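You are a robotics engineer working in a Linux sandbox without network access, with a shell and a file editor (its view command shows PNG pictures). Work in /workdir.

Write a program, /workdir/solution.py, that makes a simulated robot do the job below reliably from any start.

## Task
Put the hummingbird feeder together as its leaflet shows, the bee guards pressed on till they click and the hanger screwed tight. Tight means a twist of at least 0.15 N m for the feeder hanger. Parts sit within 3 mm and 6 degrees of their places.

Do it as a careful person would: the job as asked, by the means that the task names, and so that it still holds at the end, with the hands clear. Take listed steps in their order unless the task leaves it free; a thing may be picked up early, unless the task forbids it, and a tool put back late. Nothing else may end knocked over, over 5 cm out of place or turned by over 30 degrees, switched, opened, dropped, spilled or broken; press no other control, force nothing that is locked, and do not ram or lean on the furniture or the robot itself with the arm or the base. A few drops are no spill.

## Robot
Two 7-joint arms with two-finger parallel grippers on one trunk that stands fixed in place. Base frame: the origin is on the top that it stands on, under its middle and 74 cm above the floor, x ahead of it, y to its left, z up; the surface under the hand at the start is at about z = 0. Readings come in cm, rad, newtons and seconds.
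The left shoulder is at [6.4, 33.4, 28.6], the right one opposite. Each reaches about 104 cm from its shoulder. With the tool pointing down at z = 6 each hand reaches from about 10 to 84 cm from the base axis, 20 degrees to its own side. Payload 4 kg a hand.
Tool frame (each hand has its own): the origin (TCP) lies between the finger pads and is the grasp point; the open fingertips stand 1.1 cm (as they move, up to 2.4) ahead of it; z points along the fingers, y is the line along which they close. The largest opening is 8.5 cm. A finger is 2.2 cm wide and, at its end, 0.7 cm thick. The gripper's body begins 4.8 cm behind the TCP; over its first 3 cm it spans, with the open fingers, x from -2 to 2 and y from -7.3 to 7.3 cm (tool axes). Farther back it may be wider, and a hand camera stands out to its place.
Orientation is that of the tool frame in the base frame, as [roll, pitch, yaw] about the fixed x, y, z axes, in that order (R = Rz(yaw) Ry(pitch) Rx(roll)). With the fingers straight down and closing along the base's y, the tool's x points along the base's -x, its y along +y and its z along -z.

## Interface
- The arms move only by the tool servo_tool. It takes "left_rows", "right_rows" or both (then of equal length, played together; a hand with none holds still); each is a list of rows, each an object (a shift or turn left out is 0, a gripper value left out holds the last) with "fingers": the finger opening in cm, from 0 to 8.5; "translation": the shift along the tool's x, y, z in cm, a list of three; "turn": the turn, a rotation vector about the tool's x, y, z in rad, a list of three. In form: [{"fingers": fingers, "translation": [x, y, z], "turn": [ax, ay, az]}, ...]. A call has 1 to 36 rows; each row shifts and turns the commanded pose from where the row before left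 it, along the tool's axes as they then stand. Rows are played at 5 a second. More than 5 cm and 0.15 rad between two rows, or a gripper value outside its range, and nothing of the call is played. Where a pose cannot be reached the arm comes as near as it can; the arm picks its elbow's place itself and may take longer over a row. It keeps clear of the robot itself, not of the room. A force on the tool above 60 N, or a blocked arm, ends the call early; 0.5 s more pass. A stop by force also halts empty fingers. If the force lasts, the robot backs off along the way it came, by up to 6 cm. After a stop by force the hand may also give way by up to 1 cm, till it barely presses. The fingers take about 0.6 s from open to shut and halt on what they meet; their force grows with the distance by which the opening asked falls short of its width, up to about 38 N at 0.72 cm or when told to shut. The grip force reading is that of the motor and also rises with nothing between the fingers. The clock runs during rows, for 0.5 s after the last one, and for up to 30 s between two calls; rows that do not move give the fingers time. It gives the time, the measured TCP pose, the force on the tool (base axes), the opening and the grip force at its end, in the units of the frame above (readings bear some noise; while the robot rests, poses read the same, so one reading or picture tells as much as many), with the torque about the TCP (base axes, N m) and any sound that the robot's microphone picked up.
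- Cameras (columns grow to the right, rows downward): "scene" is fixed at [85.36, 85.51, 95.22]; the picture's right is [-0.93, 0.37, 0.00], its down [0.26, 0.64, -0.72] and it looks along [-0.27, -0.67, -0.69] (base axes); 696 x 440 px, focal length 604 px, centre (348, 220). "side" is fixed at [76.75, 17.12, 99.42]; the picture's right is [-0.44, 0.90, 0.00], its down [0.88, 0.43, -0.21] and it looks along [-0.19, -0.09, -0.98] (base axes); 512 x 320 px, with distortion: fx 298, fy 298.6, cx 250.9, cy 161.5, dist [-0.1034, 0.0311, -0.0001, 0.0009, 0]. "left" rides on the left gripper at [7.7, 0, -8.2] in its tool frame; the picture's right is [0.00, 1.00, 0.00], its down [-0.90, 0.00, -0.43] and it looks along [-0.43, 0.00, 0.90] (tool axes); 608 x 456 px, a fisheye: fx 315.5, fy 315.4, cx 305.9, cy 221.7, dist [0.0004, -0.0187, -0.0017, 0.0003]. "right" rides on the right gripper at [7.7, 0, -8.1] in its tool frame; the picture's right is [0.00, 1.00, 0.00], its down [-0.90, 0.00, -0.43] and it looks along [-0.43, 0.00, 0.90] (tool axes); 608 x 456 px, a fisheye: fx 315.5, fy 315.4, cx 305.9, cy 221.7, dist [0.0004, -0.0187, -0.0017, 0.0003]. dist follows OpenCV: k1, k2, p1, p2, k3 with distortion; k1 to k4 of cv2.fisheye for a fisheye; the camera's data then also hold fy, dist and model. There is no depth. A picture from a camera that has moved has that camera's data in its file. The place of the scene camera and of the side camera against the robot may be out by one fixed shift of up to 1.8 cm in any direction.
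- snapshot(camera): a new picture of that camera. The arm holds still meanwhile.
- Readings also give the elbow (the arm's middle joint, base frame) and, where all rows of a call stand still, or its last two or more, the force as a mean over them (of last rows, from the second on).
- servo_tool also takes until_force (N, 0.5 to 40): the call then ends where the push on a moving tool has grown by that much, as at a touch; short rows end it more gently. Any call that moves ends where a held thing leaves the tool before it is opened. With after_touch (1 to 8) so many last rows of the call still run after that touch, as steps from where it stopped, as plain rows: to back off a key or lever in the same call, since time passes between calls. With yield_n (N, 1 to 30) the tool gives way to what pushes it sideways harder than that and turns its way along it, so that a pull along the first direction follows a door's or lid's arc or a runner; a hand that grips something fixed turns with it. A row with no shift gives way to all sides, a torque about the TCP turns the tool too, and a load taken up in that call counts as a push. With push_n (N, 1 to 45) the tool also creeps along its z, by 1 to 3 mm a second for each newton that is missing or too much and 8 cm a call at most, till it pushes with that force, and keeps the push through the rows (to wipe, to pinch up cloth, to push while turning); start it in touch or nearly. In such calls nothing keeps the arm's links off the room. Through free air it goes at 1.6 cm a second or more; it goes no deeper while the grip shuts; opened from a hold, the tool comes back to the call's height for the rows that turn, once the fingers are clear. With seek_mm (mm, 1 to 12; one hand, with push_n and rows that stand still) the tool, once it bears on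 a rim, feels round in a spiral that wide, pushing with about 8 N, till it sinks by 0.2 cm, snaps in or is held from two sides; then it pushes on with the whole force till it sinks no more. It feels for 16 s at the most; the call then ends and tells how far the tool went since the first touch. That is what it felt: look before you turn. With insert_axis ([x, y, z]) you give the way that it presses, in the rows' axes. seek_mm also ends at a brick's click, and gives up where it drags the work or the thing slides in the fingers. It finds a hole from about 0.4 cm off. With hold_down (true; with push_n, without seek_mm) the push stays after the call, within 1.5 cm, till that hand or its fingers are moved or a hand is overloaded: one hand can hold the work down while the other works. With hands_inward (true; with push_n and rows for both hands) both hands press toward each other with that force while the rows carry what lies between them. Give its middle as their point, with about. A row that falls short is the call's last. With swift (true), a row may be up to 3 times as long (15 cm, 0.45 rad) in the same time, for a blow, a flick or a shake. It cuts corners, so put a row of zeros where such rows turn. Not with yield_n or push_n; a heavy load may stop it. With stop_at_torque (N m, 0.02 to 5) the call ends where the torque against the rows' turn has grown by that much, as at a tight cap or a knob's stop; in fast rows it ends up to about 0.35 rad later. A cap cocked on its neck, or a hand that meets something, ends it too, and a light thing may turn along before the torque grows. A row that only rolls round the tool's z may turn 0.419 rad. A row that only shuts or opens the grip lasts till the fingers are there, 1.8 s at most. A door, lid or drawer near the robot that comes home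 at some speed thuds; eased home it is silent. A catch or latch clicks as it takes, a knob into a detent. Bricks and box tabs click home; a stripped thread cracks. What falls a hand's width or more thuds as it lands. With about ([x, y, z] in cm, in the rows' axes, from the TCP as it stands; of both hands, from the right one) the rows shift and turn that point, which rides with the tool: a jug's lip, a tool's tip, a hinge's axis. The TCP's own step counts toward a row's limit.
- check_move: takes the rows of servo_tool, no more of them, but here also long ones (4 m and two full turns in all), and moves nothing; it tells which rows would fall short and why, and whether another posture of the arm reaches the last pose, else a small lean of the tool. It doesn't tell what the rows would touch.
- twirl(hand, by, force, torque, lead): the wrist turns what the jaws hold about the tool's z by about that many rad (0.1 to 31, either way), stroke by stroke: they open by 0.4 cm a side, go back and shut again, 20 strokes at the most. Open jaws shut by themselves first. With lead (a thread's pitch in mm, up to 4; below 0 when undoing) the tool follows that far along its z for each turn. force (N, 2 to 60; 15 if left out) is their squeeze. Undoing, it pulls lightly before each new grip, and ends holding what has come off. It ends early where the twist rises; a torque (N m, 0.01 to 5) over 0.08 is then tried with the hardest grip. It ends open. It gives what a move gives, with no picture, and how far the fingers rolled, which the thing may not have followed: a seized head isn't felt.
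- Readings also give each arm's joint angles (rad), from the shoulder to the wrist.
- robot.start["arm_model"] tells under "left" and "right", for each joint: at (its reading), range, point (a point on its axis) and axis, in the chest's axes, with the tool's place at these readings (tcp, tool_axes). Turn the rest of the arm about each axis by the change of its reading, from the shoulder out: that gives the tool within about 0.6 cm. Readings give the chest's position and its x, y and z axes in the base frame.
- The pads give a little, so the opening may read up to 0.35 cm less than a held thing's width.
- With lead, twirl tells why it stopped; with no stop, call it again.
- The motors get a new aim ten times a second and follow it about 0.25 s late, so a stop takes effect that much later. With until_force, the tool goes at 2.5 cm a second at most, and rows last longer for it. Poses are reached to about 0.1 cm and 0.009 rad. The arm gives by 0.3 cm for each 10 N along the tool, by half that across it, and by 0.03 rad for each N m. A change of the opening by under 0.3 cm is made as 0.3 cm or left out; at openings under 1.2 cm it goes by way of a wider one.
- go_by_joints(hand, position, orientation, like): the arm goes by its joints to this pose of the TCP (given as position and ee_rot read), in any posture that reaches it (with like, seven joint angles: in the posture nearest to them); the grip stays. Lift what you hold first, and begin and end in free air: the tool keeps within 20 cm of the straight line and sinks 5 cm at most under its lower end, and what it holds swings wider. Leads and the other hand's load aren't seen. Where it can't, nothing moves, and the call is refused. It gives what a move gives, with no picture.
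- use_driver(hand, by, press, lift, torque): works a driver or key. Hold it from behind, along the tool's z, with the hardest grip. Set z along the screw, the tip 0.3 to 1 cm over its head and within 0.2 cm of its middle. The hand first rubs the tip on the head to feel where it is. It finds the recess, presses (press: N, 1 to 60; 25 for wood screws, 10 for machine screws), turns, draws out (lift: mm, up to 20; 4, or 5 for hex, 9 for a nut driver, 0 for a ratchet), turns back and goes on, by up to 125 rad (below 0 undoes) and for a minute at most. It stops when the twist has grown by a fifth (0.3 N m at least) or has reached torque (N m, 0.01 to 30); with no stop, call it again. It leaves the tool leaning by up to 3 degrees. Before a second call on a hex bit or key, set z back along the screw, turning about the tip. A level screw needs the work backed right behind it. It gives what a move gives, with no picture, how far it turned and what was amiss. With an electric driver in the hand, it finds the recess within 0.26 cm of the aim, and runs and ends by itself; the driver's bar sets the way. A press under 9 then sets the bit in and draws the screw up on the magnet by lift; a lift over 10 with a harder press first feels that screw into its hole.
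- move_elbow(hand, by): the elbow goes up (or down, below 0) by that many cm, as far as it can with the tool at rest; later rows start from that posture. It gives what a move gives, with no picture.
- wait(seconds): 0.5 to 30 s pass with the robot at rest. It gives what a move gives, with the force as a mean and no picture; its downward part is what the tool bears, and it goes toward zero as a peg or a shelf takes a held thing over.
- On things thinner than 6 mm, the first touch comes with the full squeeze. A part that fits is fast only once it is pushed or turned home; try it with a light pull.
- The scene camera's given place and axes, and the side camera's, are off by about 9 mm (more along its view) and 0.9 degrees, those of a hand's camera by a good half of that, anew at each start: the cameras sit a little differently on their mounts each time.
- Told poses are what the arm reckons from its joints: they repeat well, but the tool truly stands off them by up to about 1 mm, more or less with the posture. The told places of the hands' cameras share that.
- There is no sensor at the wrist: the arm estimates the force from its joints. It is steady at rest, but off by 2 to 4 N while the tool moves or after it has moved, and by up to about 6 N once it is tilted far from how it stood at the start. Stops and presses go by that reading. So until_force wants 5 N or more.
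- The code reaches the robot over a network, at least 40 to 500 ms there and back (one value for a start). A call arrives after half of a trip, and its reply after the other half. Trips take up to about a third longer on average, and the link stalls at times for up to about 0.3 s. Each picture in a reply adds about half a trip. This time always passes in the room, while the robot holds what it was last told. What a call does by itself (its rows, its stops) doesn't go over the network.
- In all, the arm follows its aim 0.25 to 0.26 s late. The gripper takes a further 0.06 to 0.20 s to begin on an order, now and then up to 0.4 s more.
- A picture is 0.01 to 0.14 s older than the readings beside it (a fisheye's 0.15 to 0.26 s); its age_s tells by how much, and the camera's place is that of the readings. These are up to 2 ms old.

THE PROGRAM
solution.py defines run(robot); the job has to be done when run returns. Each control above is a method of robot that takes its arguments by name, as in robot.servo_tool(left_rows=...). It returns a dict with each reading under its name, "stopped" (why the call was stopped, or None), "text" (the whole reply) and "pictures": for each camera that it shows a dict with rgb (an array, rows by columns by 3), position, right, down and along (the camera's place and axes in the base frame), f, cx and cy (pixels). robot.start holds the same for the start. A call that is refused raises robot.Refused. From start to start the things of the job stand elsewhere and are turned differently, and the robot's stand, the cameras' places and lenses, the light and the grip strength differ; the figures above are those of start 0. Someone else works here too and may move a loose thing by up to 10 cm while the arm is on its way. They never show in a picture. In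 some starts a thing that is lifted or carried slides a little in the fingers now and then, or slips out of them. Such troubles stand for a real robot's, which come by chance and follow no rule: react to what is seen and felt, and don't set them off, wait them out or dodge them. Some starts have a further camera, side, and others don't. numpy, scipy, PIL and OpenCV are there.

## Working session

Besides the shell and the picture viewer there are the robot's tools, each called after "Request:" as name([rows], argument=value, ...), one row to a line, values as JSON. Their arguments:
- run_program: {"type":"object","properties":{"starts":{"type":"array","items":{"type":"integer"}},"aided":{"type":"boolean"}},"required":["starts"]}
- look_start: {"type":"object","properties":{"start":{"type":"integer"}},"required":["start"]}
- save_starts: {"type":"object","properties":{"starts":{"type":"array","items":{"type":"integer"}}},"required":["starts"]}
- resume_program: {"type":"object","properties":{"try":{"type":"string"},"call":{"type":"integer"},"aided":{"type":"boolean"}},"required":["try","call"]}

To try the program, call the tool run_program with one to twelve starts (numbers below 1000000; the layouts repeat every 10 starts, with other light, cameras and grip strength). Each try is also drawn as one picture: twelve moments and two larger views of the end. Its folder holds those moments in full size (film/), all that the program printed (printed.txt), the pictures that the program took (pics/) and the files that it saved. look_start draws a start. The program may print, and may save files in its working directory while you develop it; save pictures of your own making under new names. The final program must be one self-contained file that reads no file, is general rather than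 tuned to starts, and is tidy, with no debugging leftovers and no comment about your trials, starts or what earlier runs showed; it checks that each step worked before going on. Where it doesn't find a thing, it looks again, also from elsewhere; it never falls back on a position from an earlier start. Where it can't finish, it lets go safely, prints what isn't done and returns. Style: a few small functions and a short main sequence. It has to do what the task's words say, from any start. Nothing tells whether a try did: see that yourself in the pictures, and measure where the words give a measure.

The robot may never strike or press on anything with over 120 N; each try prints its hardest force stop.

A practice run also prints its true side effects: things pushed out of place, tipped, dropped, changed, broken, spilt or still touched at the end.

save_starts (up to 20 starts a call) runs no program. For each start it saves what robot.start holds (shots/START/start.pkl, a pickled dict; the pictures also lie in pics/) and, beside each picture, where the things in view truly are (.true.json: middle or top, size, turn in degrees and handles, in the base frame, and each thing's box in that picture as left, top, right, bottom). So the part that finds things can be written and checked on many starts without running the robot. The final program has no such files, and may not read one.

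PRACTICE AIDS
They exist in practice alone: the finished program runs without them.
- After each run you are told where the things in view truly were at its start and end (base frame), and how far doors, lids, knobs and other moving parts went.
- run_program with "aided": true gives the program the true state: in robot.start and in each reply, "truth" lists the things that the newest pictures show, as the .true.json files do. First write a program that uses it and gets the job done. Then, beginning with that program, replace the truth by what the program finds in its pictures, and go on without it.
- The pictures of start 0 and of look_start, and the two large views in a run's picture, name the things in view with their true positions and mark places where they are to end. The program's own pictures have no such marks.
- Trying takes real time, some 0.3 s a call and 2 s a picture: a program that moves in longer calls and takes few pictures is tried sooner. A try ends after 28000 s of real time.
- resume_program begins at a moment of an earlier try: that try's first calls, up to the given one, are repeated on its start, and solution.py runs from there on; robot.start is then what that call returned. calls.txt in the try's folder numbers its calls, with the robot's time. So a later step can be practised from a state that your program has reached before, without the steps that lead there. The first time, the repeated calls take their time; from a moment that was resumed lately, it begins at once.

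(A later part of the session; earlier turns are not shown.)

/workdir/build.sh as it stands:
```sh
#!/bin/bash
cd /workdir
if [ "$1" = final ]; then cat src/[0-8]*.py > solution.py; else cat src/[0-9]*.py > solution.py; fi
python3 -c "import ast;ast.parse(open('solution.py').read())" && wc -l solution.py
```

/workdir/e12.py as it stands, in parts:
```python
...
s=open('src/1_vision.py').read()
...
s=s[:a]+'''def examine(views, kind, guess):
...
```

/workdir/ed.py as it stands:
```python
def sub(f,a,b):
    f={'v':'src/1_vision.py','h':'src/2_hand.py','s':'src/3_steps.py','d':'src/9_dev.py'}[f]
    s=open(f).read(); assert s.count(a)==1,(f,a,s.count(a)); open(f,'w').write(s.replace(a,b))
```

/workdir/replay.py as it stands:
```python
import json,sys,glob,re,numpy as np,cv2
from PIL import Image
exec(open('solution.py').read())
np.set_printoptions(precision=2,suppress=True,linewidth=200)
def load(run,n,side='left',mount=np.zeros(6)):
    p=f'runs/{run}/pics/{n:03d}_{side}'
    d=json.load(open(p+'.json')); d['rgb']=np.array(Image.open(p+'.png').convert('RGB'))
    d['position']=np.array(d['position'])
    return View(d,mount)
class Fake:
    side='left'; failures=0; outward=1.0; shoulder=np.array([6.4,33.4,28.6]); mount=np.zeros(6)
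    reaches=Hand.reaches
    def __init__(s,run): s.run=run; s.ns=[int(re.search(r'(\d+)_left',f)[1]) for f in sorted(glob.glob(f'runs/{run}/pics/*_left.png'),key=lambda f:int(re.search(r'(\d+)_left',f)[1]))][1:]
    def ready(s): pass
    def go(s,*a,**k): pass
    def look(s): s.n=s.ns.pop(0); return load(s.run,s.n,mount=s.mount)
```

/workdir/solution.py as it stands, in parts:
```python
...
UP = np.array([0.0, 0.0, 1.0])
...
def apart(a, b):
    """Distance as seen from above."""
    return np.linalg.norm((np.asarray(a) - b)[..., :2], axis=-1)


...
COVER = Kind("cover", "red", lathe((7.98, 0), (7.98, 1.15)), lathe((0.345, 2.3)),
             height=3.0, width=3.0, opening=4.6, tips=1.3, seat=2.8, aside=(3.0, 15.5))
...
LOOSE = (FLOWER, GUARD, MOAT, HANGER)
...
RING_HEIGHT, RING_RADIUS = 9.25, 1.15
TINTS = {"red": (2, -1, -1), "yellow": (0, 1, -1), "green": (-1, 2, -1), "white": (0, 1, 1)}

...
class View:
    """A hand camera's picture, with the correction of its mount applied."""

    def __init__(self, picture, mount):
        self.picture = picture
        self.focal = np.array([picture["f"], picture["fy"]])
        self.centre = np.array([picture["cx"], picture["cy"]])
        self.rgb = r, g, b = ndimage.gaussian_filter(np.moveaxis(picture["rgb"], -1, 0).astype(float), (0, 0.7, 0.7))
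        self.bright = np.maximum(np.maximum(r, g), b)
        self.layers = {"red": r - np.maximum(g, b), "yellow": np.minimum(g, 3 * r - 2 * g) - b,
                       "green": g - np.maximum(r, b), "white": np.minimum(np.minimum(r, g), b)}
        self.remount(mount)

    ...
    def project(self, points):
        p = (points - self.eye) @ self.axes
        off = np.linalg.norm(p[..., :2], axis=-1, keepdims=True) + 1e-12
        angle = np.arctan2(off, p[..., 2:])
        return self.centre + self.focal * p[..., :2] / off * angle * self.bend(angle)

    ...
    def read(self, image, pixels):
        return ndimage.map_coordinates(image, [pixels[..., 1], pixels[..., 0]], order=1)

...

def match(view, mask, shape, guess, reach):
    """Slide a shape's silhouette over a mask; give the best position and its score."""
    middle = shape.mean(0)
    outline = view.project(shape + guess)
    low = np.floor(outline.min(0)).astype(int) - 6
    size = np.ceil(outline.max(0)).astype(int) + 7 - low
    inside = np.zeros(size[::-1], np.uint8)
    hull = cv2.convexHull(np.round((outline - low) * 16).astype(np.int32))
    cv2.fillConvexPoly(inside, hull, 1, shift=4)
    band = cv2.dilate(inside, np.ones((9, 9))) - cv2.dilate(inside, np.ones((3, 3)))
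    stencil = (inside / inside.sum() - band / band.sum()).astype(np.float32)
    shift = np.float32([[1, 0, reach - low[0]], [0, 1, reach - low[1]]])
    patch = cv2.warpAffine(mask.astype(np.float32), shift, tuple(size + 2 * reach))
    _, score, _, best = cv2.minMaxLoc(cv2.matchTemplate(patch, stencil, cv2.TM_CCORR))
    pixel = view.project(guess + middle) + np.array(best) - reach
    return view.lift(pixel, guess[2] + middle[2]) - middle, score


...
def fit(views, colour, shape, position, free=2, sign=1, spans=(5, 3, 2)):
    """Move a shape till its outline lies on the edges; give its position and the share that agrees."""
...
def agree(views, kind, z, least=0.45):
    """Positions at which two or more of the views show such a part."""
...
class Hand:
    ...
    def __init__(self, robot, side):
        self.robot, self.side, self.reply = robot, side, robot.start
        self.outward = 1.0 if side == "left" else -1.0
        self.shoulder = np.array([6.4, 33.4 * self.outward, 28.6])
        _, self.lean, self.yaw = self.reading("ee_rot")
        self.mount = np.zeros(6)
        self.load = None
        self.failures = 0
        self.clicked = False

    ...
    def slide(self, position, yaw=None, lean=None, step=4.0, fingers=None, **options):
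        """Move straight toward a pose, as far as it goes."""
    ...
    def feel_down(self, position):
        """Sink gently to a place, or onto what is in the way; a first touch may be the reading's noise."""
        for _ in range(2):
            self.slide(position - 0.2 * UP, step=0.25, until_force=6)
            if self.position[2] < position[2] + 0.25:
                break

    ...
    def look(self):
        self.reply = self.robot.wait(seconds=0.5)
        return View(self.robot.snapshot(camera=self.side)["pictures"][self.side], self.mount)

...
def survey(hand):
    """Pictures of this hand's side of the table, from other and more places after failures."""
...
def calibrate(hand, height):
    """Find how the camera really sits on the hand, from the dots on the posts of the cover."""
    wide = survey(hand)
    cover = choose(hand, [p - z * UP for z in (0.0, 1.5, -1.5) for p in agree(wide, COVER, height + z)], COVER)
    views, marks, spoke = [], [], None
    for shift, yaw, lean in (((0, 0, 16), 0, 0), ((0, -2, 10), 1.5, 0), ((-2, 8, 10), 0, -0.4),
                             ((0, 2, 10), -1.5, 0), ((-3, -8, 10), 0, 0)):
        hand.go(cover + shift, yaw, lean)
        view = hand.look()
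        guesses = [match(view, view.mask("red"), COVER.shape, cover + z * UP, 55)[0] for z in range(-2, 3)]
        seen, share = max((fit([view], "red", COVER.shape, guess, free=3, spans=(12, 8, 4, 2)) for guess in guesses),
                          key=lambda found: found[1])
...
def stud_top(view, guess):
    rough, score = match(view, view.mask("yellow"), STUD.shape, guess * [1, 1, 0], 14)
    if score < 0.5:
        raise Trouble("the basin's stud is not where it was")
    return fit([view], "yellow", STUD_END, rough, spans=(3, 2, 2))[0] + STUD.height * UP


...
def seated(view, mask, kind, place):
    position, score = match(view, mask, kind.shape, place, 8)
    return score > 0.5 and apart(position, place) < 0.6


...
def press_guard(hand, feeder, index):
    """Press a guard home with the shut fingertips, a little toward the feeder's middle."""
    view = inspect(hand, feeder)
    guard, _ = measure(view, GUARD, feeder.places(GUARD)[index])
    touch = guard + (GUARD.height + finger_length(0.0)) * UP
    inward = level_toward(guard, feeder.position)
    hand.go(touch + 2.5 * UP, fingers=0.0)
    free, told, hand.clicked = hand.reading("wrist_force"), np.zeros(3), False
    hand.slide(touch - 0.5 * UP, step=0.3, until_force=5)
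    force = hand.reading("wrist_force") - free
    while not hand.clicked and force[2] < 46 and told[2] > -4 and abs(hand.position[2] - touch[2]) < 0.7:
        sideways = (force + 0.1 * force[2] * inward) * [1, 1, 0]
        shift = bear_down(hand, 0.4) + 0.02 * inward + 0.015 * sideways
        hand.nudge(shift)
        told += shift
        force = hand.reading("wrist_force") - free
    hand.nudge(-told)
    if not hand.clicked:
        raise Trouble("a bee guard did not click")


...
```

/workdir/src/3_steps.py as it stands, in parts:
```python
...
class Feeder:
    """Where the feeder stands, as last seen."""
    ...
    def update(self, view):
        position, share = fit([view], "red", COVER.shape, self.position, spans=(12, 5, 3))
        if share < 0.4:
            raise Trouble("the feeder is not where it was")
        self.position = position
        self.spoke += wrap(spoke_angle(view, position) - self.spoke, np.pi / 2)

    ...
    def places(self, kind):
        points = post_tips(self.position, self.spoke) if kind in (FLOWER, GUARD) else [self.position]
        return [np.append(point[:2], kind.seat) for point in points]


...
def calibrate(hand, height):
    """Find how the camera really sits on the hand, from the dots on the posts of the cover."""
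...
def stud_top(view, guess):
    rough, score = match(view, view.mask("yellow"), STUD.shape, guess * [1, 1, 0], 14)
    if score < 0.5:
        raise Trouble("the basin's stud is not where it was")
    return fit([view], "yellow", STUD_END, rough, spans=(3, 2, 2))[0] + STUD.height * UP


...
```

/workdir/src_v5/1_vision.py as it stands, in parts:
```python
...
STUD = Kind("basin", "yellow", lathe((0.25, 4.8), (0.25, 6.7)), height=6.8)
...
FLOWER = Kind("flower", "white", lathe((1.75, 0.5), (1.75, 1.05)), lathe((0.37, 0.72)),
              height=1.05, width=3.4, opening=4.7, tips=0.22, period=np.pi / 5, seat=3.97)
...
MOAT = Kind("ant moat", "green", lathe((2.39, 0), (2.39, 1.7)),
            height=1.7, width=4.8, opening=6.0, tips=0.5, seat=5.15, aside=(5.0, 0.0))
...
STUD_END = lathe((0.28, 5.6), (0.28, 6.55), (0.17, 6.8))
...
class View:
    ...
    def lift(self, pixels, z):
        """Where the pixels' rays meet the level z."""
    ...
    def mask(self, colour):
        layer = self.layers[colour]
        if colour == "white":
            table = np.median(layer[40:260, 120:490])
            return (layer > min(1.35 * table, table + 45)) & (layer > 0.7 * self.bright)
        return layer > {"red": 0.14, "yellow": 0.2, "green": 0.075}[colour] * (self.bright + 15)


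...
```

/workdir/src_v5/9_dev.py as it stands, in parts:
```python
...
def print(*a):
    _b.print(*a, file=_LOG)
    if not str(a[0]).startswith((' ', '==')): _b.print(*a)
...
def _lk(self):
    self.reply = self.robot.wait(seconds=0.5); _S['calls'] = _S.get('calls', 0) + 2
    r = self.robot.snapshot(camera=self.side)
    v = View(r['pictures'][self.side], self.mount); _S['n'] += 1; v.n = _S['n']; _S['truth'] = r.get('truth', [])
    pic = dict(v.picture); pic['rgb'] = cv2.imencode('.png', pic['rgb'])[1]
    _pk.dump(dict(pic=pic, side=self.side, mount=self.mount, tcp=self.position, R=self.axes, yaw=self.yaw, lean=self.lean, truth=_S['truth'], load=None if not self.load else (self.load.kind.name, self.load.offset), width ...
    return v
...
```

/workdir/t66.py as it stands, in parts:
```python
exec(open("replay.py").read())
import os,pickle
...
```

```bash
cd /workdir; cat > /tmp/e.py <<'EOF'
exec(open('ed.py').read())
sub('v','''TINTS = {''','''TABLE_TINT = np.array([0.92, 1.0, 1.085])
TINTS = {''')
sub('v','''    """A hand camera's picture, with the correction of its mount applied."""

    def __init__(self, picture, mount):
''','''    """A hand camera's picture, with the corrections of its mount and its colours applied."""

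    def __init__(self, picture, mount, gains):
''')
sub('v','''ndimage.gaussian_filter(np.moveaxis(picture["rgb"], -1, 0).astype(float), (0, 0.7, 0.7))''',
 '''ndimage.gaussian_filter(np.moveaxis(picture["rgb"] * gains, -1, 0), (0, 0.7, 0.7))''')
sub('v','''def match(view, mask, shape, guess, reach):
''','''def colour_cast(view):
    """How much too strong each colour comes out, judged by the bluish top of the table."""
    pixels = view.project(np.stack(np.meshgrid(np.arange(54, 66), np.arange(-15, 15), [0.0]), -1))
    colours = np.stack([view.read(plane, pixels).ravel() + 1.0 for plane in view.rgb], -1)
    return np.median(colours / colours[:, 1:2], axis=0) / TABLE_TINT


def match(view, mask, shape, guess, reach):
''')
sub('h','''        self.mount = np.zeros(6)
''','''        self.mount, self.gains = np.zeros(6), np.ones(3)
''')
sub('h','''["pictures"][self.side], self.mount)''','''["pictures"][self.side], self.mount, self.gains)''')
sub('s','''    """Find how the camera really sits on the hand, from the dots on the posts of the cover."""
    wide = survey(hand)
''','''    """Balance the camera's colours, and find how it really sits on the hand from the dots on the cover's posts."""
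    wide = survey(hand)
    hand.gains = np.clip(hand.gains / colour_cast(wide[0]), 0.85, 1.15)
''')
sub('s','return score > 0.5 and apart(position, place) < 0.6','return score > 0.4 and apart(position, place) < 0.6')
sub('s','''    hand.slide(touch - 0.5 * UP, step=0.3, until_force=5)
''','''    hand.feel_down(touch - 0.1 * UP)
''')
sub('d',"View(r['pictures'][self.side], self.mount)","View(r['pictures'][self.side], self.mount, self.gains)")
sub('d',"mount=self.mount,","mount=self.mount, gains=self.gains,")
EOF
cp solution.py sol_040.py; python3 /tmp/e.py; ./build.sh final; awk 'length>120' solution.py | wc -l; cat dv2.py; grep -E "measure|agree|stud_top|post_dot|examine" runs/038_start53/log.txt | cut -c1-150 | sed -n '1,3p;20,26p'
```

```text
995 solution.py
0
exec(open('dv.py').read())
import os
def lv(run,n):
    r=pickle.load(open(f'runs/{run}/view{n:03d}.pkl','rb')); p=dict(r['pic']); p['rgb']=cv2.imdecode(p['rgb'],1)
    v=View(p,r['mount']); v.r=r; v.n=n; return v
def tr(v,name): return [t for t in v.r['truth'] if name in t['name']]
def full(v,scale=1.0,box=None):
    im=Image.fromarray(v.picture['rgb'])
    if box: im=im.crop(box)
    im=im.resize((int(im.width*scale),int(im.height*scale)),Image.BICUBIC); ImageDraw.Draw(im).text((3,3),str(v.n),fill='yellow'); return im
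if __name__=='__main__' and len(__import__('sys').argv)>3 and __import__('sys').argv[0].endswith('dv2.py'):
    import sys
    # dv2.py run cols scale n[:x0,y0,x1,y1] ...
    mont([full(lv(sys.argv[1],int(a.split(':')[0])),float(sys.argv[3]),tuple(map(int,a.split(':')[1].split(','))) if ':' in a else None) for a in sys.argv[4:]],int(sys.argv[2]))
  . agree [[v1 v2 v3] cover 0.00] -> [[ 51.28 -29.31   0.  ]] 
  . agree [[v1 v2 v3] cover 1.50] -> [[ 50.98 -28.61   1.5 ]] 
  . agree [[v1 v2 v3] cover -1.50] -> [[ 51.7  -29.96  -1.5 ]] 
  . measure [v30 flower [48.1   9.59 -0.  ]] -> [[48.18  9.56 -0.  ] -0.49] share 1.00 TRUE [48.2, 9.6] z0.0 yaw 134.0 tilt 0
  . measure [v31 flower [48.18  9.56 -0.  ]] -> [[48.18  9.58 -0.  ] -0.48] share 1.00 TRUE [48.2, 9.6] z0.0 yaw 134.0 tilt 0
  . measure [v32 flower [48.18  9.58 -0.  ]] -> [[48.15  9.58 -0.  ] -0.49] share 1.00 TRUE [48.2, 9.6] z0.0 yaw 134.0 tilt 0
  . measure [v33 flower [51.75  3.72  8.03]] -> [[51.76  3.66  8.03] 0.13] share 1.00 TRUE [51.8, 3.7] z8.0 yaw 100.0 tilt 0
  . post_dot v33 [50.    0.03  5.8 ] [0.04 0.04]
  . agree [[v36 v37 v38] flower 0.00 0.64] -> [[55.02 12.92 -0.  ] [59.37  5.78 -0.  ] [65.06 12.23  0.  ]] 
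  . agree [[v36 v37 v38] bee guard 0.00 0.64] -> [[40.57 14.83  0.  ] [35.5   6.63  0.  ] [53.46  7.24  0.  ] [35.43 14.11  0.  ]] 
```

```bash
cd /workdir; cat > t67.py <<'EOF'
exec(open('solution.py').read())
import pickle,re,glob,sys,collections
np.set_printoptions(precision=2,suppress=True,linewidth=200)
K={k.name:k for k in (COVER,*LOOSE)}
def lv(d,n,g):
    r=pickle.load(open(f'{d}/view{n:03d}.pkl','rb')); p=dict(r['pic']); p['rgb']=cv2.imdecode(p['rgb'],1)
    v=View(p,r['mount'],g[r['side']] if isinstance(g,dict) else g); v.r=r; return v
vec=lambda s: np.array(s.split(),float)
R=collections.defaultdict(list)
for d in sorted(glob.glob(f'runs/{sys.argv[1]}_start*')):
    G={}
    for n in range(1,60):
        v=lv(d,n,np.ones(3))
        if v.r['side'] not in G: G[v.r['side']]=1/colour_cast(v)
        if len(G)==2: break
    seen=collections.Counter()
    for l in open(d+'/log.txt'):
        m=re.search(r'\. measure \[v(\d+) (.*?) \[(.*?)\]\] -> \[\[(.*?)\]',l)
        if m:
            k=K[m[2]]; g=vec(m[3]); o=[]
            for gains in (np.ones(3),G):
                v=lv(d,int(m[1]),gains)
                o.append(fit([v],k.colour,k.shape,g) if k.hole is None else fit([v],k.colour,k.hole,g,sign=-1,spans=(4,3,2)))
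            R['measure '+k.name].append((o[0][1],o[1][1],apart(o[0][0],o[1][0])))
        m=re.search(r'\. agree \[\[(.*?)\] (.*?) 0.00 0.64\] -> \[(.*)\]',l)
        if m and m[3] and seen[m[2]]<1:
            seen[m[2]]+=1
            ns=[int(x[1:]) for x in m[1].split()]; old=[vec(x) for x in re.findall(r'\[(.*?)\]',m[3])]
            new=agree([lv(d,n,G) for n in ns],K[m[2]],0.0,0.64)
            R['agree '+m[2]].append((len(old),len(new),max(min([apart(a,b) for b in new],default=9) for a in old)))
        m=re.search(r'\. stud_top \[v(\d+) \[(.*?)\]\] -> \[(.*?)\]',l)
        if m:
            try: R['stud'].append((1,1,apart(stud_top(lv(d,int(m[1]),G),vec(m[2])),vec(m[3]))))
            except Trouble: R['stud'].append((1,0,9))
for k,v in R.items():
    a=np.array(v,float); print(k,len(a),'old',np.sort(a[:,0])[:3],'%.3f'%a[:,0].mean(),'new',np.sort(a[:,1])[:3],'%.3f'%a[:,1].mean(),'diff max',np.sort(a[:,2])[-3:])
EOF
(python3 t67.py 038 > o1.txt 2>&1 &) ; python3 t67.py 035 > o2.txt 2>&1; sleep 45; cat o1.txt o2.txt
```

```text
measure cover 48 old [0.79 0.83 0.88] 0.986 new [0.79 0.83 0.86] 0.985 diff max [0. 0. 0.]
stud 36 old [1. 1. 1.] 1.000 new [1. 1. 1.] 1.000 diff max [0.09 0.26 0.31]
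agree flower 12 old [4. 4. 4.] 4.000 new [4. 4. 4.] 4.000 diff max [0.05 0.05 0.06]
agree bee guard 12 old [4. 4. 4.] 4.000 new [4. 4. 4.] 4.000 diff max [0.05 0.05 0.07]
agree ant moat 12 old [1. 1. 1.] 1.000 new [1. 1. 1.] 1.000 diff max [0.05 0.06 0.06]
agree hanger 12 old [1. 1. 1.] 1.000 new [1. 1. 1.] 1.000 diff max [0.05 0.07 0.11]
measure flower 200 old [0.36 0.79 0.92] 0.995 new [0.38 0.79 0.92] 0.995 diff max [0. 0. 0.]
measure bee guard 251 old [0.36 0.58 0.6 ] 0.859 new [0.26 0.57 0.61] 0.857 diff max [0.01 0.01 0.01]
measure ant moat 48 old [0.56 0.57 0.58] 0.909 new [0.56 0.58 0.61] 0.909 diff max [0. 0. 0.]
measure hanger 60 old [0.74 0.75 0.76] 0.846 new [0.75 0.75 0.76] 0.846 diff max [0. 0. 0.]
Traceback (most recent call last):
  File "/workdir/t67.py", line 29, in <module>
    new=agree([lv(d,n,G) for n in ns],K[m[2]],0.0,0.64)
               ~~^^^^^^^
  File "/workdir/t67.py", line 7, in lv
    v=View(p,r['mount'],g[r['side']] if isinstance(g,dict) else g); v.r=r; return v
                        ~^^^^^^^^^^^
KeyError: 'left'
```

```bash
cd /workdir; cat > t68.py <<'EOF'
exec(open('t67.py').read().split('R=collections')[0])
rows=[]
for d in sorted(glob.glob('runs/03[58]_start*')+glob.glob('runs/021_start*')):
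    G={}
    for n in range(1,400):
        try: v=lv(d,n,np.ones(3))
        except FileNotFoundError: break
        if v.r['side'] not in G: G[v.r['side']]=1/colour_cast(v)
        if len(G)==2: break
    for l in open(d+'/log.txt'):
        m=re.search(r'\. stud_top \[v(\d+) \[(.*?)\]\] -> \[(.*?)\].*TRUE \[(.*?)\]',l)
        if m:
            t=np.array(eval('['+m[4]+',0]'))
            a,b=[stud_top(lv(d,int(m[1]),g),vec(m[2])) for g in (np.ones(3),G)]
            v=lv(d,int(m[1]),G)
            rows.append((apart(a,t),apart(b,t),apart(a,b),v.r['tcp'][2]))
            if apart(a,b)>0.05 or apart(b,t)>0.3: print(d,m[1],v.r['side'],v.r['load'] and v.r['load'][0],'%.0f'%v.r['tcp'][2],'log',m[3],'old',a[:2],'new',b[:2],'true',m[4])
a=np.array(rows); print(len(a),a.mean(0),a.max(0))
EOF
python3 t68.py
```

```text
runs/021_start32 129 left hanger 18 log 45.57 -2.72  6.8  old [45.57 -2.72] new [45.43 -2.83] true 45.6, -2.7
runs/021_start36 142 left hanger 18 log 45.63 -3.37  6.8  old [45.63 -3.36] new [45.63 -3.36] true 45.8, -3.1
runs/038_start56 134 left hanger 18 log 45.72 -3.2   6.8  old [45.71 -3.2 ] new [45.63 -3.2 ] true 45.8, -3.1
runs/038_start59 121 left hanger 18 log 49.93 -5.02  6.8  old [49.93 -5.02] new [49.71 -5.17] true 49.9, -5.1
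runs/038_start64 134 left hanger 18 log 45.81 -4.13  6.8  old [45.81 -4.13] new [45.76 -4.44] true 45.8, -4.6
89 [ 0.09  0.09  0.01 16.93] [ 0.47  0.31  0.32 21.02]
```

```bash
cd /workdir; cat > t69.py <<'EOF'
exec(open('t67.py').read().split('R=collections')[0])
ims=[]
for d,n,t in (('runs/038_start59',121,(49.9,-5.1)),('runs/038_start64',134,(45.8,-4.6)),('runs/021_start32',129,(45.6,-2.7)),('runs/021_start36',142,(45.8,-3.1))):
    v=lv(d,n,np.ones(3)); t=np.array([*t,0.])
    c=v.project(t+6*UP).astype(int); s=6
    x0,y0=c[0]-30,c[1]-30
    im=cv2.resize(v.picture['rgb'][y0:y0+60,x0:x0+60,::-1],None,fx=s,fy=s,interpolation=cv2.INTER_CUBIC).copy()
    p=stud_top(v,t)
    for q in v.project(STUD_END+p*[1,1,0]): cv2.circle(im,tuple(((q-[x0,y0]+0.5)*s).astype(int)),1,(255,0,0),-1)
    m=cv2.resize(v.mask('yellow')[y0:y0+60,x0:x0+60].astype(np.uint8)*255,None,fx=s,fy=s,interpolation=cv2.INTER_NEAREST)
    fu=cv2.resize(v.picture['rgb'][...,::-1],(360,270))
    ims.append(np.vstack([im,np.dstack([m]*3),fu]))
    print(d,p,fit([v],'red',COVER.shape,t+2.8*UP,spans=(12,5,3)),fit([v],'green',MOAT.shape,t+5.15*UP))
cv2.imwrite('v/m.png',np.hstack(ims))
EOF
python3 t69.py; for r in 038_start59:121 038_start64:134 021_start36:142; do grep -A4 "stud_top \[v${r#*:} " runs/${r%:*}/log.txt | cut -c1-160; done
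```

```text
runs/038_start59 [49.93 -5.02  6.8 ] (array([49.85, -4.98,  2.8 ]), np.float64(0.9444444444444444)) (array([49.86, -5.08,  5.15]), np.float64(1.0))
runs/038_start64 [45.76 -4.44  6.8 ] (array([45.69, -4.43,  2.8 ]), np.float64(0.9305555555555556)) (array([45.83, -4.32,  5.15]), np.float64(1.0))
runs/021_start32 [45.44 -2.79  6.8 ] (array([45.57, -2.72,  2.8 ]), np.float64(0.9305555555555556)) (array([45.48, -2.82,  5.15]), np.float64(0.9722222222222222))
runs/021_start36 [45.76 -3.25  6.8 ] (array([45.65, -3.34,  2.8 ]), np.float64(0.9583333333333334)) (array([45.72, -3.36,  5.15]), np.float64(0.9861111111111112))
  . stud_top [v121 [49.85 -4.98  2.8 ]] -> [49.93 -5.02  6.8 ] share 0.75 score 0.97 TRUE [49.9, -5.1] z0.0 yaw 98.0 tilt 0
    > 709.5 l [49.96 -5.04 16.32] F [ 0.  -0.3  3.2] T [-0.06 -0.11  0.04] w 0.41 E [32. 18. 58.] stopped in row 7 (left hand): the force on the tool changed by
  . lower [L [49.93 -5.02  6.8 ]] -> True [49.92 -5.05  5.89]
  . confirm v122 share 0.90 off 0.05  TRUE [50.0, -5.0] z2.8 yaw 105.0 tilt 0
  . inspect [L F] -> v123 [49.88 -4.9   2.8 ] spoke 14.7 share 1.00 TRUE [49.9, -5.0] z2.8 yaw 105.0 tilt 0
  . stud_top [v134 [45.69 -4.43  2.8 ]] -> [45.81 -4.13  6.8 ] share 0.46 score 0.84 TRUE [45.8, -4.6] z0.0 yaw 102.0 tilt 0
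  . lower [L [45.81 -4.13  6.8 ]] -> True [45.68 -4.13  5.79]
  . confirm v135 share 0.89 off 0.20  TRUE [45.7, -4.5] z2.8 yaw 67.0 tilt 0
  . inspect [L F] -> v136 [45.62 -4.39  2.8 ] spoke -23.3 share 0.99 TRUE [45.7, -4.5] z2.8 yaw 67.0 tilt 0
  . seated v136 hanger True score 0.76 off 0.21  TRUE [45.7, -4.4] z5.9 yaw 91.0 tilt 0
  . stud_top [v142 [45.65 -3.34  2.8 ]] -> [45.63 -3.37  6.8 ] share 0.50 score 0.99 TRUE [45.8, -3.1] z0.0 yaw 90.0 tilt 0
  . lower [L [45.63 -3.37  6.8 ]] -> True [45.71 -3.28  5.9 ]
  . confirm v143 share 0.92 off 0.02  TRUE [45.8, -3.1] z2.8 yaw 127.0 tilt 0
  . inspect [L F] -> v144 [45.63 -3.26  2.8 ] spoke 36.8 share 1.00 TRUE [45.8, -3.1] z2.8 yaw 127.0 tilt 0
  . seated v144 hanger True score 0.75 off 0.22  TRUE [45.8, -3.1] z5.9 yaw 78.0 tilt 0
```

View /workdir/v/m.png

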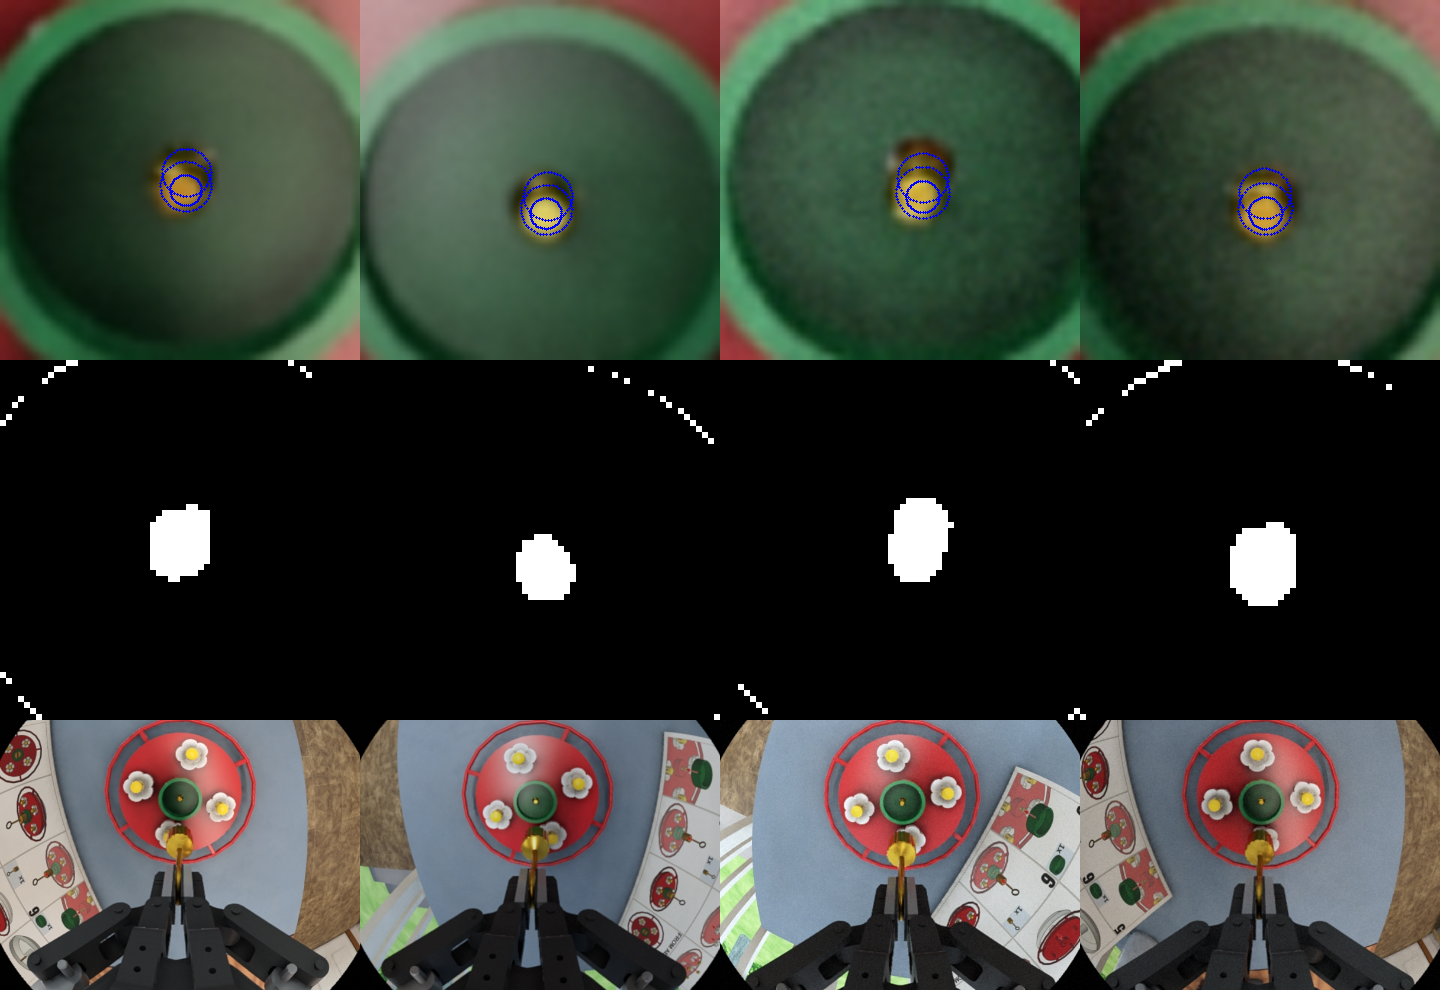

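```bash
cd /workdir; cat > t70.py <<'EOF'
exec(open('t67.py').read().split('R=collections')[0])
rows=collections.defaultdict(list)
for d in sorted(glob.glob('runs/03[58]_start*')+glob.glob('runs/02[01]_start*')):
    G={}
    for n in range(1,400):
        try: v=lv(d,n,np.ones(3))
        except FileNotFoundError: break
        if v.r['side'] not in G: G[v.r['side']]=1/colour_cast(v)
        if len(G)==2: break
    for l in open(d+'/log.txt'):
        m=re.search(r'\. stud_top \[v(\d+) \[(.*?)\]\] -> \[(.*?)\].*TRUE \[(.*?)\]',l)
        if m:
            t=np.array(eval('['+m[4]+',0]')); v=lv(d,int(m[1]),G); g=vec(m[2])*[1,1,0]
            rough,sc=match(v,v.mask('yellow'),STUD.shape,g,14)
            r2,sc2=match(v,v.mask('yellow'),STUD_END,g,14)
            a=fit([v],'yellow',STUD_END,rough,spans=(3,2,2)); b=fit([v],'yellow',STUD_END,g,spans=(3,2,2))
            c=max(a,b,key=lambda x:x[1]); e=fit([v],'yellow',STUD_END,rough,spans=(5,4,3,2,2)); f=fit([v],'yellow',STUD_END,r2,spans=(3,2,2))
            rows[v.r['side'],v.r['load'] and v.r['load'][0]].append([apart(x[0],t) for x in (a,b,c,e,f,(g,),(rough,),(r2,))]+[x[1] for x in (a,b,c,e,f)]+[sc,sc2])
print('err: now, from guess, best, wide, end-match, guess, rough, r2')
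for k,a in rows.items():
    a=np.array(a); print(k,len(a),'mean',a[:,:8].mean(0),'max',a[:,:8].max(0),'share min',a[:,8:].min(0))
EOF
python3 t70.py
```

```text
err: now, from guess, best, wide, end-match, guess, rough, r2
('right', 'cover') 16 mean [0.13 0.14 0.14 0.13 0.14 0.12 0.14 0.12] max [0.28 0.28 0.28 0.28 0.28 0.33 0.34 0.31] share min [0.61 0.57 0.61 0.6  0.62 0.74 0.77]
('right', None) 44 mean [0.07 0.07 0.07 0.07 0.07 0.08 0.09 0.08] max [0.19 0.19 0.19 0.19 0.19 0.18 0.25 0.18] share min [0.83 0.85 0.85 0.82 0.82 0.72 0.87]
('left', 'ant moat') 35 mean [0.11 0.1  0.1  0.11 0.1  0.12 0.11 0.09] max [0.27 0.27 0.27 0.27 0.27 0.25 0.26 0.21] share min [0.57 0.57 0.57 0.57 0.57 0.84 0.97]
('left', 'hanger') 29 mean [0.13 0.11 0.12 0.12 0.11 0.12 0.12 0.11] max [0.31 0.31 0.31 0.32 0.2  0.28 0.28 0.24] share min [0.42 0.5  0.5  0.42 0.5  0.86 0.92]
```

```bash
cd /workdir; python3 - <<'EOF'
exec(open('ed.py').read())
sub('s','rough, score = match(view, view.mask("yellow"), STUD.shape, guess','rough, score = match(view, view.mask("yellow"), STUD_END, guess')
s=open('replay.py').read()
s=s.replace("mount=np.zeros(6)):","mount=np.zeros(6),gains=np.ones(3)):").replace("View(d,mount)","View(d,mount,gains)").replace("mount=np.zeros(6)\n","mount=np.zeros(6); gains=np.ones(3)\n").replace("mount=s.mount)","mount=s.mount,gains=s.gains)")
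open('replay.py','w').write(s)
EOF
./build.sh final; cat > t71.py <<'EOF'
exec(open("replay.py").read())
h=Fake('040_start73'); calibrate(h,COVER.seat); print(h.gains,h.mount)
f=Feeder(); f.position=np.array([46.9,-4.2,2.8])
for n in (219,275,329):
    v=load('040_start73',n,mount=h.mount,gains=h.gains)
    f.update(v)
    m=~v.mask('red')
    print(n,f.position,'%.2f'%f.spoke, '%.2f'%fit([v],'red',COVER.shape,f.position)[1],[ '%.2f/%.2f'%(s,apart(p,pl)) for pl in f.places(FLOWER) for p,s in [match(v,m,FLOWER.shape,pl,8)]])
ims=[]
for n in (262,318):
  for g in (np.ones(3),h.gains):
    v=load('040_start73',n,mount=h.mount,gains=g)
    guess=v.lift(np.array([296,292.]) if n==262 else np.array([297,293.]),8.72)-0.72*UP
    print(n,[ '%.2f'%fit([v],'white',FLOWER.hole,guess+d,sign=-1,spans=(4,3,2))[1] for d in ([0,0,0],[.05,0,0],[0,.05,0],[-.05,-.05,0])])
    ims.append(cv2.resize(np.clip(np.moveaxis(v.rgb,0,-1),0,255).astype(np.uint8)[232:352,237:357,::-1],None,fx=3,fy=3))
cv2.imwrite('v/m.png',np.hstack(ims))
EOF
python3 t71.py
```

```text
995 solution.py
[0.86 1.   1.1 ] [ 0.34 -0.02  0.55  0.    0.   -0.01]
219 [46.9  -4.05  2.8 ] 0.15 0.99 ['0.89/0.11', '0.82/0.00', '0.00/0.68', '0.00/0.49']
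275 [46.9  -4.04  2.8 ] 0.16 0.97 ['0.88/0.08', '0.82/0.00', '0.83/0.00', '0.00/0.77']
329 [46.9  -4.06  2.8 ] 0.16 0.97 ['0.88/0.11', '0.82/0.00', '0.82/0.00', '0.00/0.46']
262 ['1.00', '1.00', '1.00', '1.00']
262 ['1.00', '1.00', '1.00', '1.00']
318 ['0.61', '0.08', '0.60', '0.67']
318 ['0.68', '0.10', '0.64', '0.67']
```

View /workdir/v/m.png

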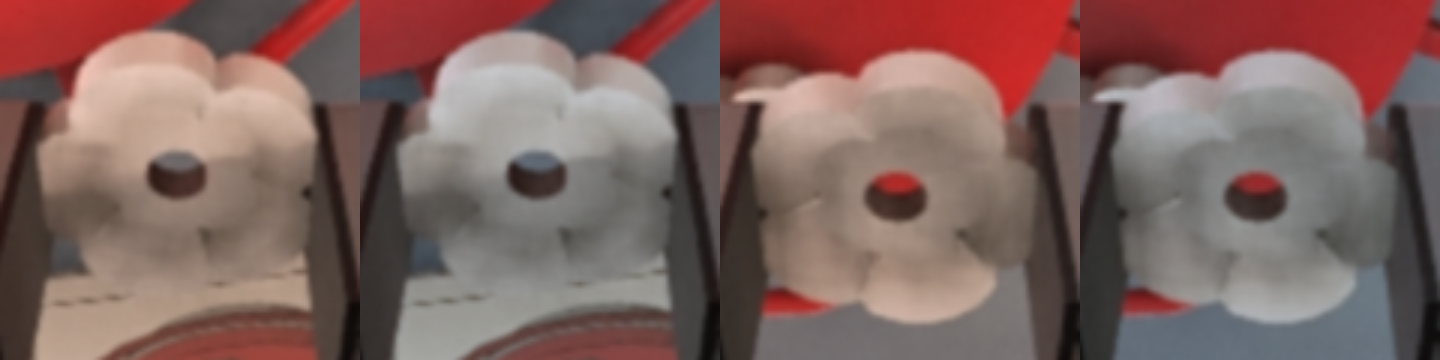

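```bash
cd /workdir; ./build.sh final; rm -rf src_v6; cp -r src src_v6; diff sol_040.py solution.py
```

```text
995 solution.py
99a100
> TABLE_TINT = np.array([0.92, 1.0, 1.085])
106c107
<     """A hand camera's picture, with the correction of its mount applied."""
---
>     """A hand camera's picture, with the corrections of its mount and its colours applied."""
108c109
<     def __init__(self, picture, mount):
---
>     def __init__(self, picture, mount, gains):
112c113
<         self.rgb = r, g, b = ndimage.gaussian_filter(np.moveaxis(picture["rgb"], -1, 0).astype(float), (0, 0.7, 0.7))
---
>         self.rgb = r, g, b = ndimage.gaussian_filter(np.moveaxis(picture["rgb"] * gains, -1, 0), (0, 0.7, 0.7))
154a156,162
> def colour_cast(view):
>     """How much too strong each colour comes out, judged by the bluish top of the table."""
>     pixels = view.project(np.stack(np.meshgrid(np.arange(54, 66), np.arange(-15, 15), [0.0]), -1))
>     colours = np.stack([view.read(plane, pixels).ravel() + 1.0 for plane in view.rgb], -1)
>     return np.median(colours / colours[:, 1:2], axis=0) / TABLE_TINT
> 
> 
367c375
<         self.mount = np.zeros(6)
---
>         self.mount, self.gains = np.zeros(6), np.ones(3)
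452c460
<         return View(self.robot.snapshot(camera=self.side)["pictures"][self.side], self.mount)
---
>         return View(self.robot.snapshot(camera=self.side)["pictures"][self.side], self.mount, self.gains)
554c562
<     """Find how the camera really sits on the hand, from the dots on the posts of the cover."""
---
>     """Balance the camera's colours, and find how it really sits on the hand from the dots on the cover's posts."""
555a564
>     hand.gains = np.clip(hand.gains / colour_cast(wide[0]), 0.85, 1.15)
598c607
<     rough, score = match(view, view.mask("yellow"), STUD.shape, guess * [1, 1, 0], 14)
---
>     rough, score = match(view, view.mask("yellow"), STUD_END, guess * [1, 1, 0], 14)
628c637
<     return score > 0.5 and apart(position, place) < 0.6
---
>     return score > 0.4 and apart(position, place) < 0.6
893c902
<     hand.slide(touch - 0.5 * UP, step=0.3, until_force=5)
---
>     hand.feel_down(touch - 0.1 * UP)
```

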